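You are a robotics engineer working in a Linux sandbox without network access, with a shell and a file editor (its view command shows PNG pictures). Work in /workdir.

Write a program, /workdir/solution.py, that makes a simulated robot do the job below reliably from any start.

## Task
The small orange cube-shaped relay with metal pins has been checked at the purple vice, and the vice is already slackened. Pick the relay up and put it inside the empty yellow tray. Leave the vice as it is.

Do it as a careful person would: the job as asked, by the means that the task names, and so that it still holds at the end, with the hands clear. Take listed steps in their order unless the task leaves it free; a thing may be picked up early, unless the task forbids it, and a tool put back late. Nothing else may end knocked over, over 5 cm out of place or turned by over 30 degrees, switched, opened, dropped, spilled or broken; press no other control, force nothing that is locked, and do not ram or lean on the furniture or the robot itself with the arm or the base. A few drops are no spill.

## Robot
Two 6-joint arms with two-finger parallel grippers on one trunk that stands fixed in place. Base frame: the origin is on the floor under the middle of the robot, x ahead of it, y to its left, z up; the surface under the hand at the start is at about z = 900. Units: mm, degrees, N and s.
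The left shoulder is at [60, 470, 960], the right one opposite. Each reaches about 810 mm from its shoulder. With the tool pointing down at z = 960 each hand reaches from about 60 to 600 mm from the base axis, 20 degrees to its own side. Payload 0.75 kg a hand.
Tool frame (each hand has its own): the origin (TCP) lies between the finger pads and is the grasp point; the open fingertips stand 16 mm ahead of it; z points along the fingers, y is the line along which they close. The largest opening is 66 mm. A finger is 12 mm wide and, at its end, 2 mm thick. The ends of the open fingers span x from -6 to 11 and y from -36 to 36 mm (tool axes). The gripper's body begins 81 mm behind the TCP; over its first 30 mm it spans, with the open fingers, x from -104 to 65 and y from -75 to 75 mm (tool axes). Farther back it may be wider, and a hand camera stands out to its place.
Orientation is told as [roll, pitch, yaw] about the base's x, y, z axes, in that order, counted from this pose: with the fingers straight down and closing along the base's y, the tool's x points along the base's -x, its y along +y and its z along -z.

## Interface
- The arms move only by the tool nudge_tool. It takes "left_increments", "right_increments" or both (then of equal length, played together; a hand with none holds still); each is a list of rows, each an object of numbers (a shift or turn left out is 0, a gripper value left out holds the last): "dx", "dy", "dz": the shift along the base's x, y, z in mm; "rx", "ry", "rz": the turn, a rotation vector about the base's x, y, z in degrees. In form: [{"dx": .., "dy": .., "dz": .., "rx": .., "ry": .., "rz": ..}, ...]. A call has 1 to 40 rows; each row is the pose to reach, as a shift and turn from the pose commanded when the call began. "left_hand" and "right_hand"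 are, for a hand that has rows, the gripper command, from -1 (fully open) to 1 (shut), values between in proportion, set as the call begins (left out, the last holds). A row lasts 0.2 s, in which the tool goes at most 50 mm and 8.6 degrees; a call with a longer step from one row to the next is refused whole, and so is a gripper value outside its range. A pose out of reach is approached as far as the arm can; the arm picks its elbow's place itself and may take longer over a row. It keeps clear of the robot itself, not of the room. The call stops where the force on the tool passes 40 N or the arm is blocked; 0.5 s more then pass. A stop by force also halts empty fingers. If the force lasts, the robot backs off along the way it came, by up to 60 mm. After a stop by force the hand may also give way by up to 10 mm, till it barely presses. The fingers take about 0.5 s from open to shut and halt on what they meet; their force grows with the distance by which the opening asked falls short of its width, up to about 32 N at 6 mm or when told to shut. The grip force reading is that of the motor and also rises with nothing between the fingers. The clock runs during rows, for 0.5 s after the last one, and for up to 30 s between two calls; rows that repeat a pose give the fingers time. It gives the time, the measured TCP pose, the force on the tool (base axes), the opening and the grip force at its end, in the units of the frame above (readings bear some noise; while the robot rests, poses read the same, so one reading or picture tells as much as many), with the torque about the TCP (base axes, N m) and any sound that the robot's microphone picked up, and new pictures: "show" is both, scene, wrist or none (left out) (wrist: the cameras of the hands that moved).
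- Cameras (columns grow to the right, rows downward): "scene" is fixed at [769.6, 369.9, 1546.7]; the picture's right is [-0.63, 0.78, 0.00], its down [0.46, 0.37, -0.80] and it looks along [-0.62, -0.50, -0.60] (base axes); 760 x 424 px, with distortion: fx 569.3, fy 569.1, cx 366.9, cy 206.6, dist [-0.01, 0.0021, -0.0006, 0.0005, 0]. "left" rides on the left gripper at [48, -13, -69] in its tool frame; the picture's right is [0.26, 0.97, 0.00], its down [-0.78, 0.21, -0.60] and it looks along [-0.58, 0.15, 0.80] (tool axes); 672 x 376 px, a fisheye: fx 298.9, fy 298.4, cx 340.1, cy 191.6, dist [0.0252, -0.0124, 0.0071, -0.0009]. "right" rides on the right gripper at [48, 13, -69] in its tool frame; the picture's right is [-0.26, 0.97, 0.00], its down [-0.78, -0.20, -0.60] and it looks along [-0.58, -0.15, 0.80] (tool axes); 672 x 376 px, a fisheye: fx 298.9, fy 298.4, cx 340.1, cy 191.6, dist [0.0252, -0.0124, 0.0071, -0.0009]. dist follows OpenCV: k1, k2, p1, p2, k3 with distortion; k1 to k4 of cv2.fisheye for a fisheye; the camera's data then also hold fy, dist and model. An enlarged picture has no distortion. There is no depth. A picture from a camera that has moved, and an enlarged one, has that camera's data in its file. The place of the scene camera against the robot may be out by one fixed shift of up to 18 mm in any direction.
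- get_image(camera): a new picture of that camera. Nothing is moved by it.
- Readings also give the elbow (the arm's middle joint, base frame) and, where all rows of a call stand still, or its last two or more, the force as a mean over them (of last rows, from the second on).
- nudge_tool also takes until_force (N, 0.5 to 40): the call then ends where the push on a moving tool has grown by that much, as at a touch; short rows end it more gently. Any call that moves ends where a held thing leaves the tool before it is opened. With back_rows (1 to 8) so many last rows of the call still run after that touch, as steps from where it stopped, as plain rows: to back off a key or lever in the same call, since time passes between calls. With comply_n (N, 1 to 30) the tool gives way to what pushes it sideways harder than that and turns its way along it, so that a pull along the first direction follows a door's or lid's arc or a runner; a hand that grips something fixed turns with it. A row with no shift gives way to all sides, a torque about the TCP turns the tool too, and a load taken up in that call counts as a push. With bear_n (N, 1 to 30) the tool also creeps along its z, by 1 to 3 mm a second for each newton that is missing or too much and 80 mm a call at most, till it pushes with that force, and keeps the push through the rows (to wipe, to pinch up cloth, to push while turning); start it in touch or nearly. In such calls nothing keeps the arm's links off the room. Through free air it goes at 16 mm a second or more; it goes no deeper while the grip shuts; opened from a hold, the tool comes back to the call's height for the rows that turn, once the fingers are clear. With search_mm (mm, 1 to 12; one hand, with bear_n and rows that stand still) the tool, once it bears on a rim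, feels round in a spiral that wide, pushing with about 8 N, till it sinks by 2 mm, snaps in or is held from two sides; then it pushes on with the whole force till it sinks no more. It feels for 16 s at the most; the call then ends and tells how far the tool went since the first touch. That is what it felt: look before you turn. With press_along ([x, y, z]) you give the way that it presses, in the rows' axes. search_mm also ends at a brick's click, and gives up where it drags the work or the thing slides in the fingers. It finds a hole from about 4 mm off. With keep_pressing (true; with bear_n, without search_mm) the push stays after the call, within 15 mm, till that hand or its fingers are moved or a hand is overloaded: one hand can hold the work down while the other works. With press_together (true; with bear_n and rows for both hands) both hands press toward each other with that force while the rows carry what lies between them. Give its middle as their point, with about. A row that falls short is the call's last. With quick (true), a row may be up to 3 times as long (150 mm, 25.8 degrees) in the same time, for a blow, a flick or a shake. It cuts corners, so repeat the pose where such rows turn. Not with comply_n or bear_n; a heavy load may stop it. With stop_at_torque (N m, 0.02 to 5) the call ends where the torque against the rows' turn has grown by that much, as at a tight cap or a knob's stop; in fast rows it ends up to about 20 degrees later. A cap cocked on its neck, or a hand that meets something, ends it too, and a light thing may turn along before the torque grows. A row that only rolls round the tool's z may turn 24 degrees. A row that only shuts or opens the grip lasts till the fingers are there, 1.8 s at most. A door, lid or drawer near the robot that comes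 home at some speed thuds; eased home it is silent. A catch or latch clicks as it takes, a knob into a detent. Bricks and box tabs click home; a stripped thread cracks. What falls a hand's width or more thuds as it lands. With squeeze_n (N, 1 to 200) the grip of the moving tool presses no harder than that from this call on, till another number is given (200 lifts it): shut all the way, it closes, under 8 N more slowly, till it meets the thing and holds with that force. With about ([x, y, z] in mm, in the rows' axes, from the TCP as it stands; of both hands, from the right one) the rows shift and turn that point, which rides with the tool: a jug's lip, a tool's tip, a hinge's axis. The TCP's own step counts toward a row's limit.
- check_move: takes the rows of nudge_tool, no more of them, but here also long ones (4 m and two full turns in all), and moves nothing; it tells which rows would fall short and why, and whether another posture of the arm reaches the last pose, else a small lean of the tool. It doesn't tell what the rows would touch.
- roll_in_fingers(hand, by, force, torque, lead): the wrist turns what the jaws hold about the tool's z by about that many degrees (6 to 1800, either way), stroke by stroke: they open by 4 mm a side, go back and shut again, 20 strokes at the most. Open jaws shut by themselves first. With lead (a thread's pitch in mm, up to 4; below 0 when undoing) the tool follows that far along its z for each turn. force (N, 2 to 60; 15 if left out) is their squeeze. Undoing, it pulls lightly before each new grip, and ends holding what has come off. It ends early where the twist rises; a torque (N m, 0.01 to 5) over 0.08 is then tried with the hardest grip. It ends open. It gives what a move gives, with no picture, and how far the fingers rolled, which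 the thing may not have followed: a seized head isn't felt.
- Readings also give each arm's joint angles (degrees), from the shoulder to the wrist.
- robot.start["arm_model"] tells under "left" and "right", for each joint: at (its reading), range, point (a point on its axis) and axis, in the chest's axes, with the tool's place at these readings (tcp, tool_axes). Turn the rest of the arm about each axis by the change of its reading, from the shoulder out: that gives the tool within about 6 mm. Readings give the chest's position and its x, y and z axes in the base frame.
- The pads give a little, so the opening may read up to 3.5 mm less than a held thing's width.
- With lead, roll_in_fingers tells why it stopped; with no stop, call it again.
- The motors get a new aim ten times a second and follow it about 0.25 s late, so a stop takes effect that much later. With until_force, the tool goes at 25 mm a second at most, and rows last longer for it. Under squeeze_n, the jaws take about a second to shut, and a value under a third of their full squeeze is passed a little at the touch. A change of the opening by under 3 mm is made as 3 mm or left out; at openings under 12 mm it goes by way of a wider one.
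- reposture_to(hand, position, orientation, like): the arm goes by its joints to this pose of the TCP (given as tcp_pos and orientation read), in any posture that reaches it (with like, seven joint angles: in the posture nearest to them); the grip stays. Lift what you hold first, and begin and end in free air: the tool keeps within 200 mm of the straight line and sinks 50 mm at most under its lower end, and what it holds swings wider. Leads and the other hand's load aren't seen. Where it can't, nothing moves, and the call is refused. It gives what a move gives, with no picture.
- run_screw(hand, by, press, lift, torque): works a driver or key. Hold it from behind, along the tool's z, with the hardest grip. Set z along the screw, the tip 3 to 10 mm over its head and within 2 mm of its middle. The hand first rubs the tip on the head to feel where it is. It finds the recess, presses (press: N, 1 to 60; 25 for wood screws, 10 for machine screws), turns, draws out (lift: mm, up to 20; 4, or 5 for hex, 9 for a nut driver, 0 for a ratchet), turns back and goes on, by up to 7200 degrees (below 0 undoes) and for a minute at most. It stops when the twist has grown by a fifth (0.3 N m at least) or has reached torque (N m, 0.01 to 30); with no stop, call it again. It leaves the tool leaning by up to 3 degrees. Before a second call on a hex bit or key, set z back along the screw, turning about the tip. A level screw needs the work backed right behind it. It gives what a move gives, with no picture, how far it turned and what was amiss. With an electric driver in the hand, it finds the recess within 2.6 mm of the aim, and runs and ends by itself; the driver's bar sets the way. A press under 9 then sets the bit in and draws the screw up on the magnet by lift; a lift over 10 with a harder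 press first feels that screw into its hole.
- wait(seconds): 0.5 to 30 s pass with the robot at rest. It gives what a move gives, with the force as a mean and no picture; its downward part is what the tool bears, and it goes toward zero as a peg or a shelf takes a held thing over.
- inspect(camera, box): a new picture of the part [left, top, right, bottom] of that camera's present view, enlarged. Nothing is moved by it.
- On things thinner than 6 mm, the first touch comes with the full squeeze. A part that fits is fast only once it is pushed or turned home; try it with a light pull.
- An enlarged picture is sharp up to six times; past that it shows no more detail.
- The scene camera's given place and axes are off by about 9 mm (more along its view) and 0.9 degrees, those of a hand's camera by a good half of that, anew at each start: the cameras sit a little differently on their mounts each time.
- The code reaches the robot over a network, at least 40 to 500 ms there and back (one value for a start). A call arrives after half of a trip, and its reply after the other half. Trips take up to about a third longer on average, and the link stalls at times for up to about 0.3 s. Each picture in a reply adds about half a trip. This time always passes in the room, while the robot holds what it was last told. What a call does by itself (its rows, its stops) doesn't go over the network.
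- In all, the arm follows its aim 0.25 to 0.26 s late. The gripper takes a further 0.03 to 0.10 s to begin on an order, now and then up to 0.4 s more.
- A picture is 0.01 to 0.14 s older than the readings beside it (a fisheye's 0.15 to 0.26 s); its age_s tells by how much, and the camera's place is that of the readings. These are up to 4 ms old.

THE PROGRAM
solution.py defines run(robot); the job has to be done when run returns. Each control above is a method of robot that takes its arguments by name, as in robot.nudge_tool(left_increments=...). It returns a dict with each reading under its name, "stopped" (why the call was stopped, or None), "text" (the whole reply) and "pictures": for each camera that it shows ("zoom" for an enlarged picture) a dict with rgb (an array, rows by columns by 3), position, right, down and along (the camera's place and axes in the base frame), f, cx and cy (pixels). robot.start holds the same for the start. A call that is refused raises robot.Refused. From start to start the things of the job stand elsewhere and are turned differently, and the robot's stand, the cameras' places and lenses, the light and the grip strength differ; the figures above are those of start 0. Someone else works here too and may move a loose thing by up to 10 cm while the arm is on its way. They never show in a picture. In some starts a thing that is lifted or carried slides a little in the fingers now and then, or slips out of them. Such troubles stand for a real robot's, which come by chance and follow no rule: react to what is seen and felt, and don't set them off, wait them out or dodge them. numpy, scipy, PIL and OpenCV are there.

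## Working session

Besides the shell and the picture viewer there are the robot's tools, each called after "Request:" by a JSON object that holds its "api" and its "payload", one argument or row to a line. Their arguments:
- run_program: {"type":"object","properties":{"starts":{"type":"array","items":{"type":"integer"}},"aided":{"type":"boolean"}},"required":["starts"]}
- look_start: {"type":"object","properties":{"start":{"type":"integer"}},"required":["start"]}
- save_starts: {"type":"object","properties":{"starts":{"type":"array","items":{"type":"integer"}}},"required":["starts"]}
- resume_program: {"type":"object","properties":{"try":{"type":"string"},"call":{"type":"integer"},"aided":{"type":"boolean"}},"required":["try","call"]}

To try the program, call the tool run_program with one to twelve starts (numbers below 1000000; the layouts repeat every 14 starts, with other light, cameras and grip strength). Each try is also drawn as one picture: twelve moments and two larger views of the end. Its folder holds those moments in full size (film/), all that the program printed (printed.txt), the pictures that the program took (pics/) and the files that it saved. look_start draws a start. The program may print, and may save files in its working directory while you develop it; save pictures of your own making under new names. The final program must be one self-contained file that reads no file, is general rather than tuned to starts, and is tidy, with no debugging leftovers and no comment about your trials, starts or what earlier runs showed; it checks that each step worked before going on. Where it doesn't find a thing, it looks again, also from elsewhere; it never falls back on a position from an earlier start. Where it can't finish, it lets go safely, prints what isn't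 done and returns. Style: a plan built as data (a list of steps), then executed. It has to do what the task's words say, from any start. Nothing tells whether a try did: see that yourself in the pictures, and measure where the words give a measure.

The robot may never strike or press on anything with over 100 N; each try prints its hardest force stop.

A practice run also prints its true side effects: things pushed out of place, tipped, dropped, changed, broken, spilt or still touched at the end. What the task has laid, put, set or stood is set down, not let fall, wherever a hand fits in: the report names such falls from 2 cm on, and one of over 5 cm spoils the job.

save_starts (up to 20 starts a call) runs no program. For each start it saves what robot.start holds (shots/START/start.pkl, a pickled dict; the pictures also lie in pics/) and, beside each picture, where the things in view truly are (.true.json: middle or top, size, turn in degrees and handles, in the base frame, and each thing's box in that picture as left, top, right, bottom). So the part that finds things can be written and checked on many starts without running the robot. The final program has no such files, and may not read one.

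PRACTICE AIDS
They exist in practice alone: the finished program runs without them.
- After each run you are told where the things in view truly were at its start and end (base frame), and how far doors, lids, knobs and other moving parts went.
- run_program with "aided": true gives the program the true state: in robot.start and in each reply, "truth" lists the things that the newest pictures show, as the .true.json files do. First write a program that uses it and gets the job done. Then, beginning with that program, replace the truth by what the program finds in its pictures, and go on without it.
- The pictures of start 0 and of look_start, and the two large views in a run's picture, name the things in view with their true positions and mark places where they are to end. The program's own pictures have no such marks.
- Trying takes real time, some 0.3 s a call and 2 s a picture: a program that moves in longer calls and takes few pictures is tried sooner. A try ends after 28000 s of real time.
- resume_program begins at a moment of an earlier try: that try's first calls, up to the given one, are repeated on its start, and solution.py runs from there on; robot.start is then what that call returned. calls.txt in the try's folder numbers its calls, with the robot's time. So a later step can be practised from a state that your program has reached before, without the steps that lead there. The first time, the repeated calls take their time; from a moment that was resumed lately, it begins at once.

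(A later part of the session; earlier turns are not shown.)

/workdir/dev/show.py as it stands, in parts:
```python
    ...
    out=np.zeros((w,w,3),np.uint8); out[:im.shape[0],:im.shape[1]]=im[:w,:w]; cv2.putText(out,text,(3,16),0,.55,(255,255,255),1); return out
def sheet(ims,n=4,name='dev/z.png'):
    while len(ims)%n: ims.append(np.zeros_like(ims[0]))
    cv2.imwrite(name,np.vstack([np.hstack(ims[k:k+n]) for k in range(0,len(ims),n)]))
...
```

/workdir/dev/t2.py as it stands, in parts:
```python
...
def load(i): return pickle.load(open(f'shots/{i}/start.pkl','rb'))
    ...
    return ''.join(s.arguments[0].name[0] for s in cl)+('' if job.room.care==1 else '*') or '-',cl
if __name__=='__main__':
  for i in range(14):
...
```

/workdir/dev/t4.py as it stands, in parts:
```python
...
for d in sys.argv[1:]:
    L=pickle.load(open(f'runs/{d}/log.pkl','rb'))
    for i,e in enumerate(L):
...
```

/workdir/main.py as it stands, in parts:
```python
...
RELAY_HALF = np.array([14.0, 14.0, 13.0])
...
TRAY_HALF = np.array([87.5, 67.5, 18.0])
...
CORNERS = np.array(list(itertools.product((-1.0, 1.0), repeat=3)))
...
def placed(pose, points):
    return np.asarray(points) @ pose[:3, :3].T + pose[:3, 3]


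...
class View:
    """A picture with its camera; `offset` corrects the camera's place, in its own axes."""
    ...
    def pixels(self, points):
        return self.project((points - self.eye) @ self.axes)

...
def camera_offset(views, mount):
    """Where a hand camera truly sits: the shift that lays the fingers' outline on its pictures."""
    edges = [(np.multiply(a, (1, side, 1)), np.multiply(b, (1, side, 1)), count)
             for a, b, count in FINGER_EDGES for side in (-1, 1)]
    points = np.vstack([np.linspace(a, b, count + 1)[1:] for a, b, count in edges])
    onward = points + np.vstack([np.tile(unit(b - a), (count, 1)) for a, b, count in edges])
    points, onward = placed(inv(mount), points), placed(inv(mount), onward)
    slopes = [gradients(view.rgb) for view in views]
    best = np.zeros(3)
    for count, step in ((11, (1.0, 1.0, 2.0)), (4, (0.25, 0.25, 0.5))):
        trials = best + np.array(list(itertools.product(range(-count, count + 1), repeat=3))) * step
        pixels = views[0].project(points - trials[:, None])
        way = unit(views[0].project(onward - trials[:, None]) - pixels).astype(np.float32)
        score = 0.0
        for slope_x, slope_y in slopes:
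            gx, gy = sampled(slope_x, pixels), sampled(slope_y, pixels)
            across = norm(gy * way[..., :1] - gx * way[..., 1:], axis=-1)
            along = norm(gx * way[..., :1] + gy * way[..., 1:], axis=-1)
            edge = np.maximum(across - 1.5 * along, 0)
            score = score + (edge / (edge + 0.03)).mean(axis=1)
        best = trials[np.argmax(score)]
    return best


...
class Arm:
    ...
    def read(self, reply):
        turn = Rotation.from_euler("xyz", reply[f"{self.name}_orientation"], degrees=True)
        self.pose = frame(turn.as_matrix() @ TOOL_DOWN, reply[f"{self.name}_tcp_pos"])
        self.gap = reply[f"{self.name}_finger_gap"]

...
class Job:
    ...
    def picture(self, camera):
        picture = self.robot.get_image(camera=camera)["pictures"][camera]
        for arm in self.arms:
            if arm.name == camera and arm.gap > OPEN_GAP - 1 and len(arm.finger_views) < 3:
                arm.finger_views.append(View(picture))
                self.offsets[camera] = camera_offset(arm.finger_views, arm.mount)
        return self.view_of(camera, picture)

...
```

Request:
{"api": "run_program", "payload": {
  "starts": [12,14,17,19]
}}

```text
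start 12: the program ran to its end; ended at 109 s after 50 calls; force stops 0; side effects: none; picture: runs/007_start12/film.png
truly, at the start (base frame, mm): relay middle [482.0, 130.0, 1064.0], turned -90.0 degrees; yellow parts tray middle [592.0, -157.0, 918.0], turned 130.0 degrees; drill bit middle [506.0, 730.0, 902.0], turned 6.0 degrees; drill bit middle [504.0, 736.0, 902.0], turned 6.0 degrees; drill bit middle [503.0, 743.0, 902.0], turned 6.0 degrees; drill bit middle [502.0, 750.0, 902.0], turned 6.0 degrees; drill bit middle [501.0, 756.0, 902.0], turned 6.0 degrees; drill bit middle [500.0, 763.0, 902.0], turned 6.0 degrees; drill bit middle [498.0, 769.0, 902.0], turned 6.0 degrees; vice screw bar middle [400.0, 125.0, 952.0], turned to 720.0 degrees (shut 0.0, open 200.0); thread die middle [544.0, 615.0, 904.0], turned -90.0 degrees; plastic offcut middle [560.0, 731.0, 902.0], turned -122.0 degrees; tap wrench middle [587.0, 612.0, 919.0], turned -60.0 degrees; vice jaw middle [511.0, 125.0, 977.0], slid to 12.0 (shut 0.0, open 80.0); hex nut middle [611.0, 748.0, 909.0], turned 17.0 degrees; shallow tin middle [620.0, 756.0, 915.0], turned -90.0 degrees
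truly, at the end (base frame, mm): relay middle [577.0, -167.0, 922.0], turned -150.0 degrees; yellow parts tray middle [592.0, -157.0, 918.0], turned 130.0 degrees; vice screw bar middle [400.0, 125.0, 952.0], turned to 720.0 degrees (shut 0.0, open 200.0); wide tape roll middle [601.0, 393.0, 946.0], turned -90.0 degrees; bent steel pipe middle [545.0, 299.0, 909.0], turned -90.0 degrees
truly, parts that move: vice screw bar turns from 0 (shut) to 200 (open) degrees: 720 at the start, 720 to 720 on the way, 720 at the end; vice jaw slides from 0 (shut) to 80 (open) mm: 12 at the start, 12 to 12 on the way, 12 at the end
Done: the relay lies in the yellow tray.

start 14: the program ran to its end; ended at 118 s after 68 calls; force stops 0; side effects: none; picture: runs/007_start14/film.png
truly, at the start (base frame, mm): relay middle [282.0, 230.0, 1064.0], turned -90.0 degrees; yellow parts tray middle [402.0, -33.0, 918.0], turned -85.0 degrees; vice jaw middle [311.0, 225.0, 977.0], slid to 12.0 (shut 0.0, open 80.0); vice screw bar middle [200.0, 225.0, 952.0], turned to 720.0 degrees (shut 0.0, open 200.0); long screw middle [345.0, 357.0, 903.0], turned -32.0 degrees; bent steel pipe middle [345.0, 399.0, 909.0], turned -90.0 degrees; plastic plug middle [428.0, 349.0, 903.0], turned -90.0 degrees; steel pin middle [429.0, 383.0, 905.0], turned 7.0 degrees; wide tape roll middle [401.0, 493.0, 946.0], turned -90.0 degrees; small pulley middle [595.0, 290.0, 910.0], turned -90.0 degrees; rubber pad middle [524.0, 426.0, 908.0], turned -72.0 degrees; cracked cart bracket middle [630.0, -299.0, 919.0], turned -82.0 degrees
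truly, at the end (base frame, mm): relay middle [400.0, -32.0, 922.0], turned -130.0 degrees; yellow parts tray middle [402.0, -33.0, 918.0], turned -85.0 degrees; vice jaw middle [311.0, 225.0, 977.0], slid to 12.0 (shut 0.0, open 80.0); vice screw bar middle [200.0, 225.0, 952.0], turned to 720.0 degrees (shut 0.0, open 200.0)
truly, parts that move: vice jaw slides from 0 (shut) to 80 (open) mm: 12 at the start, 12 to 12 on the way, 12 at the end; vice screw bar turns from 0 (shut) to 200 (open) degrees: 720 at the start, 720 to 720 on the way, 720 at the end
Setback: the tray is out of the left arm's reach
Setback: there is no room for this grip
Done: the relay lies in the yellow tray.

start 17: the program ran to its end; ended at 94 s after 64 calls; force stops 0; side effects: none; picture: runs/007_start17/film.png
truly, at the start (base frame, mm): relay middle [432.0, 180.0, 1064.0], turned -90.0 degrees; yellow parts tray middle [532.0, -30.0, 918.0], turned 138.0 degrees; vice screw bar middle [350.0, 175.0, 952.0], turned to 720.0 degrees (shut 0.0, open 200.0); vice jaw middle [461.0, 175.0, 977.0], slid to 12.0 (shut 0.0, open 80.0); long screw middle [495.0, 307.0, 903.0], turned -32.0 degrees; bent steel pipe middle [495.0, 349.0, 909.0], turned -90.0 degrees
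truly, at the end (base frame, mm): relay middle [502.0, -54.0, 922.0], turned -134.0 degrees; yellow parts tray middle [532.0, -30.0, 918.0], turned 138.0 degrees; vice screw bar middle [350.0, 175.0, 952.0], turned to 720.0 degrees (shut 0.0, open 200.0); bent steel pipe middle [495.0, 349.0, 909.0], turned -90.0 degrees; wide tape roll middle [551.0, 443.0, 946.0], turned -90.0 degrees; vice jaw middle [461.0, 175.0, 977.0], slid to 12.0 (shut 0.0, open 80.0); thread die middle [494.0, 665.0, 904.0], turned -90.0 degrees
truly, parts that move: vice screw bar turns from 0 (shut) to 200 (open) degrees: 720 at the start, 720 to 720 on the way, 720 at the end; vice jaw slides from 0 (shut) to 80 (open) mm: 12 at the start, 12 to 12 on the way, 12 at the end
Done: the relay lies in the yellow tray.

start 19: the program ran to its end; ended at 57 s after 43 calls; force stops 0; side effects: none; picture: runs/007_start19/film.png
truly, at the start (base frame, mm): relay middle [382.0, 630.0, 1064.0], turned -90.0 degrees; yellow parts tray middle [477.0, 342.0, 918.0], turned -82.0 degrees; vice screw bar middle [300.0, 625.0, 952.0], turned to 720.0 degrees (shut 0.0, open 200.0); vice jaw middle [411.0, 625.0, 977.0], slid to 12.0 (shut 0.0, open 80.0)
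truly, at the end (base frame, mm): relay middle [498.0, 334.0, 917.0], turned -110.0 degrees; yellow parts tray middle [473.0, 335.0, 918.0], turned -82.0 degrees; vice screw bar middle [300.0, 625.0, 952.0], turned to 720.0 degrees (shut 0.0, open 200.0); vice jaw middle [411.0, 625.0, 977.0], slid to 12.0 (shut 0.0, open 80.0)
truly, parts that move: vice screw bar turns from 0 (shut) to 200 (open) degrees: 720 at the start, 720 to 720 on the way, 720 at the end; vice jaw slides from 0 (shut) to 80 (open) mm: 12 at the start, 12 to 12 on the way, 12 at the end
Done: the relay lies in the yellow tray.
```

View /workdir/runs/007_start12/film.png

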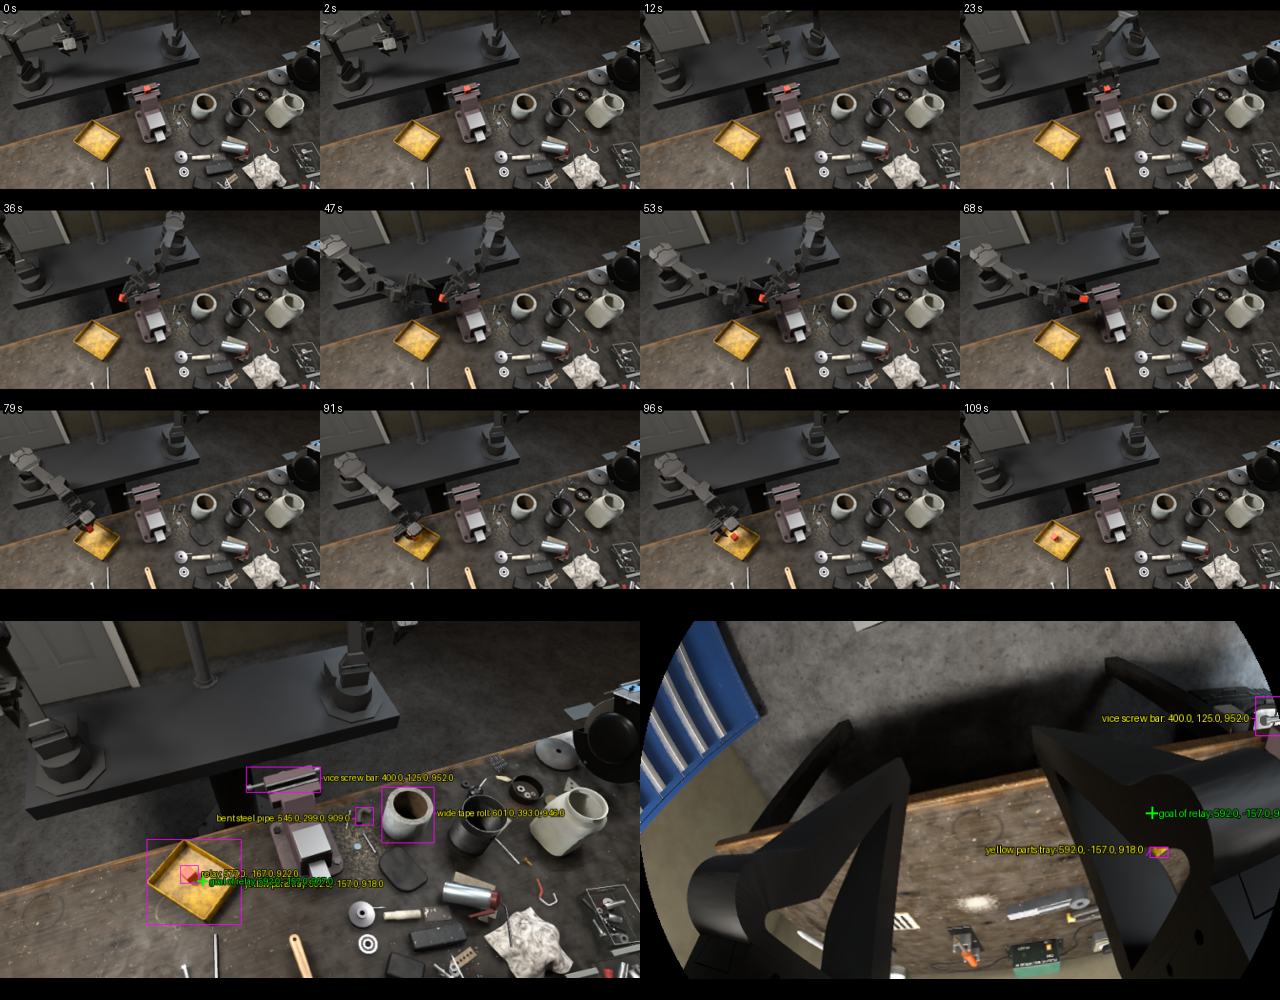

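```bash
cd /workdir && cut -c1-170 runs/007_start12/dev.txt; echo ======; sed -n '/set the relay down/,$p' runs/007_start19/dev.txt | cut -c1-190
```

```text
      relay[2] [483.3, 116.5, 1085.7] rot [-1.1, 1.0, 1.2] score 0.67
      tray[4] [580.3, -173.0, 918.0] rot [0.0, 0.0, 40.9] score 0.75
move the free hand aside
    t=6.5 r n=15 [254.4, -442.4, 1182.9] [0.6, 0.4, 0.0] F=[12, 3, 11] gap=65.9,65.9   
close in on the relay
    t=12.3 l n=24 [379.0, 119.9, 1138.6] [1.6, -34.7, 0.8] F=[-8, 15, -9] gap=65.9,65.9   
      offset [-0.25  3.25 -6.5 ]
      relay[9] [490.8, 134.0, 1073.7] rot [-1.7, -3.6, 2.0] score 0.70
    t=17.2 l n=9 [454.1, 131.5, 1118.2] [-2.9, -38.7, 3.5] F=[-3, 2, 3] gap=65.9,65.9   
      offset [-0.25  3.25 -6.5 ]
      relay[13] [488.2, 129.3, 1071.4] rot [-0.1, -3.0, 2.8] score 0.65
    t=21.8 l n=7 [484.2, 129.9, 1075.2] [0.0, -37.8, 2.7] F=[-13, 13, -7] gap=65.9,65.9   
      relay[17] [487.2, 127.5, 1069.8] rot [-0.5, -3.9, 2.5] score 0.66
grip the relay
    t=25.3 l n=4 [485.5, 129.5, 1075.6] [0.0, -38.0, 2.7] F=[-7, 6, 0] gap=26.9,65.9 {'left_hand': 1.0}  
      pad in relay [ 0.3  2.4 -2.9] pins [-1. -0. -0.]
lift the relay
    t=27.8 l n=8 [485.8, 130.2, 1115.9] [-0.3, -38.1, 2.8] F=[-15, 17, -11] gap=26.9,65.9   
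      relay[22] [489.2, 130.6, 1109.8] rot [-0.5, -4.7, 2.1] score 0.61
      pad in relay [-0.5 -0.4 -2.2] z [ 0.55  0.01 -0.83]
hold the relay out to the other hand
    t=35.8 l n=25 [545.1, 5.0, 1145.5] [59.9, -51.3, -133.9] F=[-21, 12, -7] gap=26.9,65.9   
      relay[26] [547.3, 0.2, 1142.3] rot [4.5, -47.9, -85.7] score 0.64
      pad in relay [ 0.3 -0.3 -2.5] z [ 0.6   0.01 -0.8 ]
close in with the other hand
    t=42.1 r n=19 [482.5, -101.3, 1153.6] [68.9, -38.4, -8.6] F=[-13, -10, -2] gap=26.9,65.9   
      offset [-2.    2.75 -1.  ]
      relay[30] [558.6, 2.2, 1150.7] rot [4.3, -48.8, -87.2] score 0.51
    t=47.4 r n=9 [539.0, -46.0, 1161.5] [68.6, -39.4, -9.4] F=[-20, -12, -8] gap=26.9,65.9   
      offset [-1.75  2.5  -0.5 ]
      relay[34] [558.4, 5.1, 1150.2] rot [8.0, -48.0, -85.9] score 0.52
    t=52.4 r n=6 [557.1, -5.1, 1152.1] [71.6, -40.7, -9.2] F=[-24, -14, -6] gap=26.9,65.9   
      relay[38] [559.0, 4.3, 1149.2] rot [4.4, -48.7, -87.4] score 0.55
take the relay over
    t=56.5 r n=4 [557.8, -4.7, 1151.1] [71.3, -40.6, -8.9] F=[-17, -13, 0] gap=26.9,25.2 {'right_hand': 1.0}  
      pad in relay [-0.4 -0.5  0.3] pins [-1. -0. -0.]
let go with the first hand
    t=58.9 l n=4 [547.2, 5.3, 1145.0] [59.9, -51.3, -134.0] F=[0, -1, 0] gap=65.9,25.2 {'left_hand': -1.0}  
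    t=61.4 l n=8 [524.7, 71.6, 1153.7] [57.4, -51.7, -132.0] F=[19, -12, 3] gap=65.9,25.2   
clear the first hand away
    t=68.2 l n=29 [246.3, 446.9, 1201.9] [2.1, 0.1, -1.6] F=[0, -1, -9] gap=65.9,25.0   
look at the tray
    t=72.6 r n=17 [508.3, -228.0, 1111.2] [1.1, -12.5, 30.2] F=[2, 1, -2] gap=65.9,25.0   
      relay[46] [508.0, -227.3, 1102.6] rot [-51.2, -78.8, -43.0] score 0.63
      pad in relay [-0.5 -1.4 -0.7] z [-0.95  0.31  0.04]
      tray[47] [590.3, -151.6, 918.0] rot [-0.0, -0.0, 41.0] score 0.46
bring the relay over the tray
    t=77.8 r n=8 [566.8, -171.1, 1010.9] [-0.1, -19.1, 30.9] F=[-24, -15, -2] gap=65.9,25.0   
      relay[51] [568.2, -169.5, 1001.8] rot [-45.7, -85.2, -49.7] score 0.63
      pad in relay [-0.3 -1.3 -0.7] z [-0.97  0.26  0.05]
      tray[52] [588.9, -156.4, 918.0] rot [0.0, -0.0, 41.7] score 0.28
set the relay down
    t=83.1 r n=8 [574.1, -168.0, 960.1] [-0.1, -16.0, 30.4] F=[4, 3, 7] gap=65.9,25.0   
    t=85.7 r n=8 [574.2, -168.4, 936.9] [-0.1, -16.0, 30.3] F=[5, 4, 6] gap=65.9,25.0 {'bear_n': 3, 'press_along': [0, 0, -1]}  
    t=88.2 r n=8 [575.9, -168.1, 935.3] [-0.1, -16.5, 30.3] F=[15, 9, 16] gap=65.9,25.0 {'bear_n': 3, 'press_along': [0, 0, -1]}  
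    t=90.8 r n=8 [576.3, -167.5, 935.6] [-0.1, -16.9, 30.3] F=[8, 5, 14] gap=65.9,25.0 {'bear_n': 3, 'press_along': [0, 0, -1]}  
let go
    t=93.6 r n=4 [575.6, -168.0, 935.5] [-0.1, -16.6, 30.3] F=[-16, -10, -6] gap=65.9,46.0 {'right_hand': -0.39393939393939403}  
    t=96.4 r n=9 [573.5, -169.3, 983.9] [-0.1, -15.6, 30.3] F=[-29, -17, -9] gap=65.9,46.0   
see that the relay lies in the tray
    t=99.2 r n=9 [523.2, -211.1, 1104.6] [0.1, -12.6, 30.6] F=[0, 1, -9] gap=65.9,46.0   
      relay[62] [578.3, -160.4, 921.1] rot [0.5, 5.5, 30.7] score 0.58
      tray[63] [591.8, -151.7, 918.0] rot [-0.0, 0.0, 40.3] score 0.60
clear the left hand away
clear the right hand away
    t=104.7 r n=4 [508.9, -219.2, 1131.2] [0.0, -13.5, 30.6] F=[29, 17, 16] gap=65.9,46.0   
    t=108.8 r n=16 [247.9, -445.4, 1200.1] [-0.1, -1.8, 0.0] F=[11, 3, 12] gap=65.9,46.0   
Done: the relay lies in the yellow tray.
======
set the relay down
    t=34.6 l n=4 [502.7, 337.3, 985.3] [-0.2, -32.2, -16.0] F=[-11, 3, 0] gap=27.1,66.0   
    t=36.5 l n=6 [507.7, 338.6, 950.9] [-0.2, -32.9, -15.8] F=[1, -2, 7] gap=27.1,66.0   
    t=38.7 l n=8 [507.5, 338.9, 942.7] [-0.2, -32.9, -15.8] F=[1, -1, 6] gap=27.1,66.0 {'bear_n': 3, 'press_along': [0, 0, -1]}  
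    t=40.9 l n=8 [507.4, 339.0, 930.8] [-0.2, -32.8, -15.8] F=[-1, 0, 5] gap=27.1,66.0 {'bear_n': 3, 'press_along': [0, 0, -1]}  
    t=43.1 l n=8 [508.7, 339.5, 927.1] [0.2, -33.4, -16.0] F=[1, 1, 10] gap=27.1,66.0 {'bear_n': 3, 'press_along': [0, 0, -1]}  
    t=45.4 l n=8 [508.8, 339.5, 927.1] [0.1, -33.5, -16.0] F=[1, 0, 10] gap=26.7,66.0 {'bear_n': 3, 'press_along': [0, 0, -1]}  
let go
    t=47.0 l n=4 [510.0, 340.6, 927.8] [0.1, -33.7, -15.7] F=[-1, 2, 8] gap=45.5,66.0 {'left_hand': -0.39393939393939403}  
    t=49.4 l n=9 [506.8, 341.2, 963.6] [0.3, -30.7, -15.8] F=[2, 1, -10] gap=45.9,66.0   
see that the relay lies in the tray
    t=52.0 l n=10 [444.0, 369.5, 1142.1] [-0.2, -12.3, -16.1] F=[-14, 2, -12] gap=45.9,66.0   
      relay[56] [506.0, 319.6, 920.2] rot [-3.3, -2.9, -18.1] score 0.60
      tray[57] [474.6, 320.1, 918.0] rot [0.0, -0.0, 10.4] score 0.46
clear the left hand away
    t=57.0 l n=11 [256.1, 441.8, 1181.0] [0.0, 0.5, -0.6] F=[9, -4, 8] gap=45.9,66.0   
clear the right hand away
Done: the relay lies in the yellow tray.
```

```bash
cd /workdir && sed -n '/lift the relay/,/take the relay over/p' runs/007_start14/dev.txt | cut -c1-150; echo =====; grep tray runs/007_start19/dev.txt | grep score; cat > dev/film.py <<'E'
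import sys,glob,cv2,numpy as np
# crop of film frames: dir x0 y0 x1 y1 indices
d=sys.argv[1]; x0,y0,x1,y1=map(int,sys.argv[2:6]); fs=sorted(glob.glob(f'runs/{d}/film/*.png')+glob.glob(f'runs/{d}/film/*.jpg'))
ims=[]
for i in map(int,sys.argv[6].split(',')):
    im=cv2.imread(fs[i])[y0:y1,x0:x1]; s=480/im.shape[1]; im=cv2.resize(im,None,fx=s,fy=s,interpolation=cv2.INTER_CUBIC); cv2.putText(im,fs[i].split('/')[-1],(3,14),0,.45,(255,255,255),1); ims.append(im)
while len(ims)%3: ims.append(ims[0]*0)
cv2.imwrite('dev/z.png',np.vstack([np.hstack(ims[k:k+3]) for k in range(0,len(ims),3)]))
E
ls runs/007_start19/film runs/007_start19
```

```text
lift the relay
    t=20.9 l n=8 [286.3, 229.8, 1111.2] [0.0, -31.0, 0.0] F=[-4, 11, -11] gap=27.0,65.9   
      relay[25] [289.4, 229.5, 1105.5] rot [0.1, -1.8, -0.5] score 0.56
      pad in relay [-1.4  0.1 -2.7] z [ 0.49  0.   -0.87]
look at the tray
    t=26.2 l n=15 [358.3, 45.0, 1121.5] [-0.4, -14.5, -55.9] F=[-18, 24, -19] gap=27.0,65.9   
      relay[29] [357.9, 43.7, 1111.3] rot [6.2, 14.7, -56.3] score 0.70
      pad in relay [-1.6  0.2  0.8] z [ 0.5   0.02 -0.87]
      tray[30] [401.5, -39.3, 918.0] rot [-0.0, -0.0, 4.9] score 0.55
bring the relay over the tray
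    t=31.0 l n=9 [401.4, -33.8, 990.0] [-0.2, -30.3, -56.0] F=[3, -3, 6] gap=27.0,65.9   
      relay[34] [402.8, -37.5, 980.0] rot [-2.2, -2.5, -56.9] score 0.61
      pad in relay [-1.9  0.1  1.2] z [ 0.46  0.02 -0.89]
      tray[35] [396.8, -203.6, 918.0] rot [-0.0, 0.0, 109.2] score 0.32
Setback: the tray is out of the left arm's reach
move the free hand aside
hold the relay out to the other hand
    t=37.3 l n=15 [398.4, 1.3, 1128.4] [49.0, -47.3, -128.0] F=[12, -13, 3] gap=27.0,65.9   
      relay[39] [402.2, -7.0, 1121.2] rot [1.3, -45.6, -91.8] score 0.53
      pad in relay [-0.8  0.2  3.3] z [ 0.49  0.02 -0.87]
close in with the other hand
    t=43.2 r n=18 [346.2, -106.1, 1150.9] [63.6, -32.3, -4.1] F=[0, -1, 5] gap=27.0,65.9   
      offset [2.5  2.75 6.5 ]
      relay[43] [412.2, 8.5, 1108.6] rot [16.6, -49.5, -106.7] score 0.67
Setback: there is no room for this grip
move the free hand aside
    t=49.2 r n=18 [248.9, -441.9, 1177.7] [0.3, 0.0, -0.1] F=[-7, 1, -11] gap=27.0,65.9   
hold the relay out to the other hand
    t=50.8 l n=4 [398.6, 9.0, 1153.8] [59.4, -48.9, -131.7] F=[14, -13, 4] gap=27.0,65.9   
      relay[48] [405.2, 0.3, 1144.5] rot [1.3, -53.1, -85.9] score 0.53
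      pad in relay [1.  0.1 6. ] z [ 0.48  0.02 -0.88]
close in with the other hand
    t=56.8 r n=19 [340.4, -95.5, 1168.0] [62.6, -41.0, -6.6] F=[1, -2, 6] gap=27.0,65.9   
      offset [2.5  2.75 6.5 ]
      relay[52] [403.9, 6.7, 1132.1] rot [3.3, -57.4, -83.5] score 0.60
    t=61.4 r n=8 [378.6, -41.7, 1140.1] [59.6, -44.2, -2.4] F=[-9, -11, -4] gap=27.0,65.9   
      relay[56] [403.6, 6.7, 1133.7] rot [1.9, -58.1, -83.5] score 0.55
    t=64.5 r n=3 [382.0, -40.4, 1151.7] [58.7, -45.2, -2.4] F=[-11, -10, -8] gap=27.0,65.9   
      relay[60] [404.3, 7.1, 1134.0] rot [3.8, -57.6, -83.2] score 0.58
    t=68.0 r n=6 [402.3, -1.6, 1138.3] [60.3, -44.6, -2.5] F=[-10, -12, -3] gap=27.0,65.9   
      relay[64] [405.0, 7.3, 1135.3] rot [1.4, -58.4, -83.8] score 0.56
take the relay over
=====
      tray[4] [456.5, 344.7, 918.0] rot [0.0, 0.0, 8.2] score 0.72
      tray[34] [450.3, 320.9, 918.0] rot [0.0, -0.0, 101.8] score 0.66
      tray[39] [493.7, 337.1, 918.0] rot [0.0, -0.0, 98.2] score 0.36
      tray[44] [507.0, 341.2, 918.0] rot [-0.0, -0.0, 102.6] score 0.28
      tray[57] [474.6, 320.1, 918.0] rot [0.0, -0.0, 10.4] score 0.46
runs/007_start19:
calls.txt
dev.txt
film
film.png
log.pkl
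pics
printed.txt
solution.py

runs/007_start19/film:
00_0s.png
01_0s.png
02_1s.png
03_6s.png
04_11s.png
05_18s.png
06_24s.png
07_32s.png
08_39s.png
09_45s.png
10_52s.png
11_57s.png
```

View /workdir/runs/007_start19/film.png

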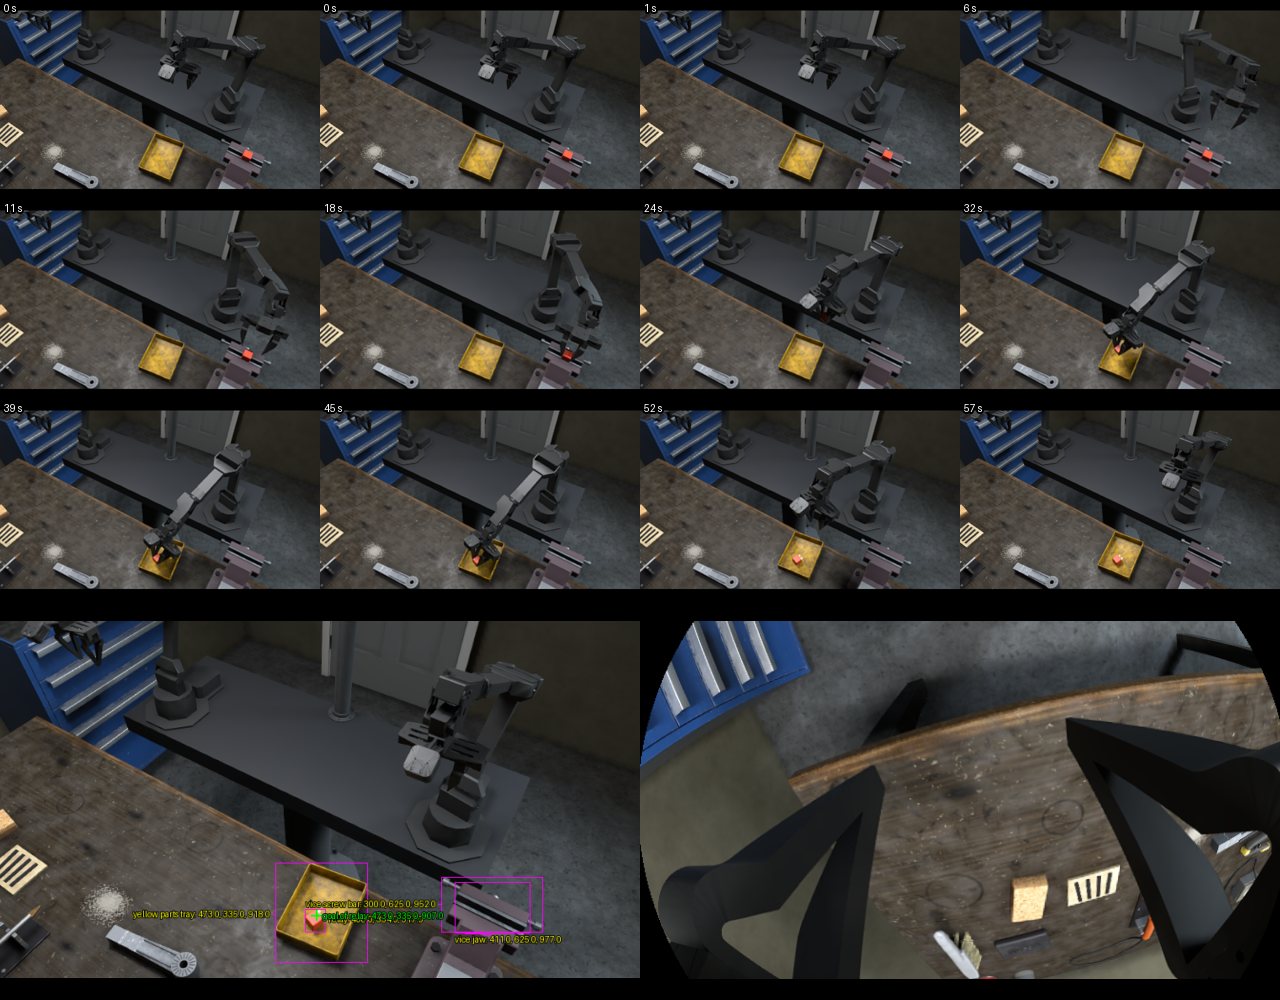

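```bash
cd /workdir && cat > dev/show.py <<'E'
import sys,pickle,glob
exec(open('main.py').read())
_L={}
def log(d):
    if d not in _L: _L[d]=pickle.load(open(glob.glob(f'runs/*{d}/log.pkl')[-1] if '_' not in d else f'runs/{d}/log.pkl','rb'))
    return _L[d]
def zoomview(L,i):
    j=i
    want='zoom' if L[i][0]=='relay' else None
    while not(L[j][0] in('inspect','get_image') and (L[j][0]=='inspect')==(want=='zoom')): j-=1
    p=list(L[j][2]['pictures'].values())[0]; v=View(p); v.eye=L[i][1][2]['eye']; return v
def draw(v,T,half,w=380,text='',h=None):
    im=(255*(v.rgb[:,:,::-1]/255.)**.7).astype(np.uint8).copy()
    if T is not None:
        C=placed(T,CORNERS*half)
        for a in range(8):
            for d in(1,2,4):
                if a&d==0: cv2.polylines(im,[v.pixels(np.linspace(C[a],C[a|d],8)).round().astype(np.int32)],False,(255,200,0),2,cv2.LINE_AA)
    s=w/max(im.shape[:2]); im=cv2.resize(im,None,fx=s,fy=s,interpolation=cv2.INTER_AREA); h=h or w
    out=np.zeros((h,w,3),np.uint8); im=im[:h,:w]; out[:im.shape[0],:im.shape[1]]=im; cv2.putText(out,text,(3,16),0,.5,(255,255,255),1); return out
def sheet(ims,n=4,name='dev/z.png'):
    while len(ims)%n: ims.append(np.zeros_like(ims[0]))
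    cv2.imwrite(name,np.vstack([np.hstack(ims[k:k+n]) for k in range(0,len(ims),n)]))
if __name__=='__main__':
    ims=[]
    for a in sys.argv[1:]:
        d,ids=a.split(':'); L=log(d)
        for i in map(int,ids.split(',')):
            v=zoomview(L,i); b=L[i][1][3]
            ims.append(draw(v,b and b[1],RELAY_HALF if L[i][0]=='relay' else TRAY_HALF,text=f'{d} {i} {b and round(b[0],2)}',h=300))
    sheet(ims)
E
python3 dev/show.py 007_start14:30,35,39,43 007_start19:34,39,44,57 007_start14:48,52,56,64
```

```text
(no output)
```

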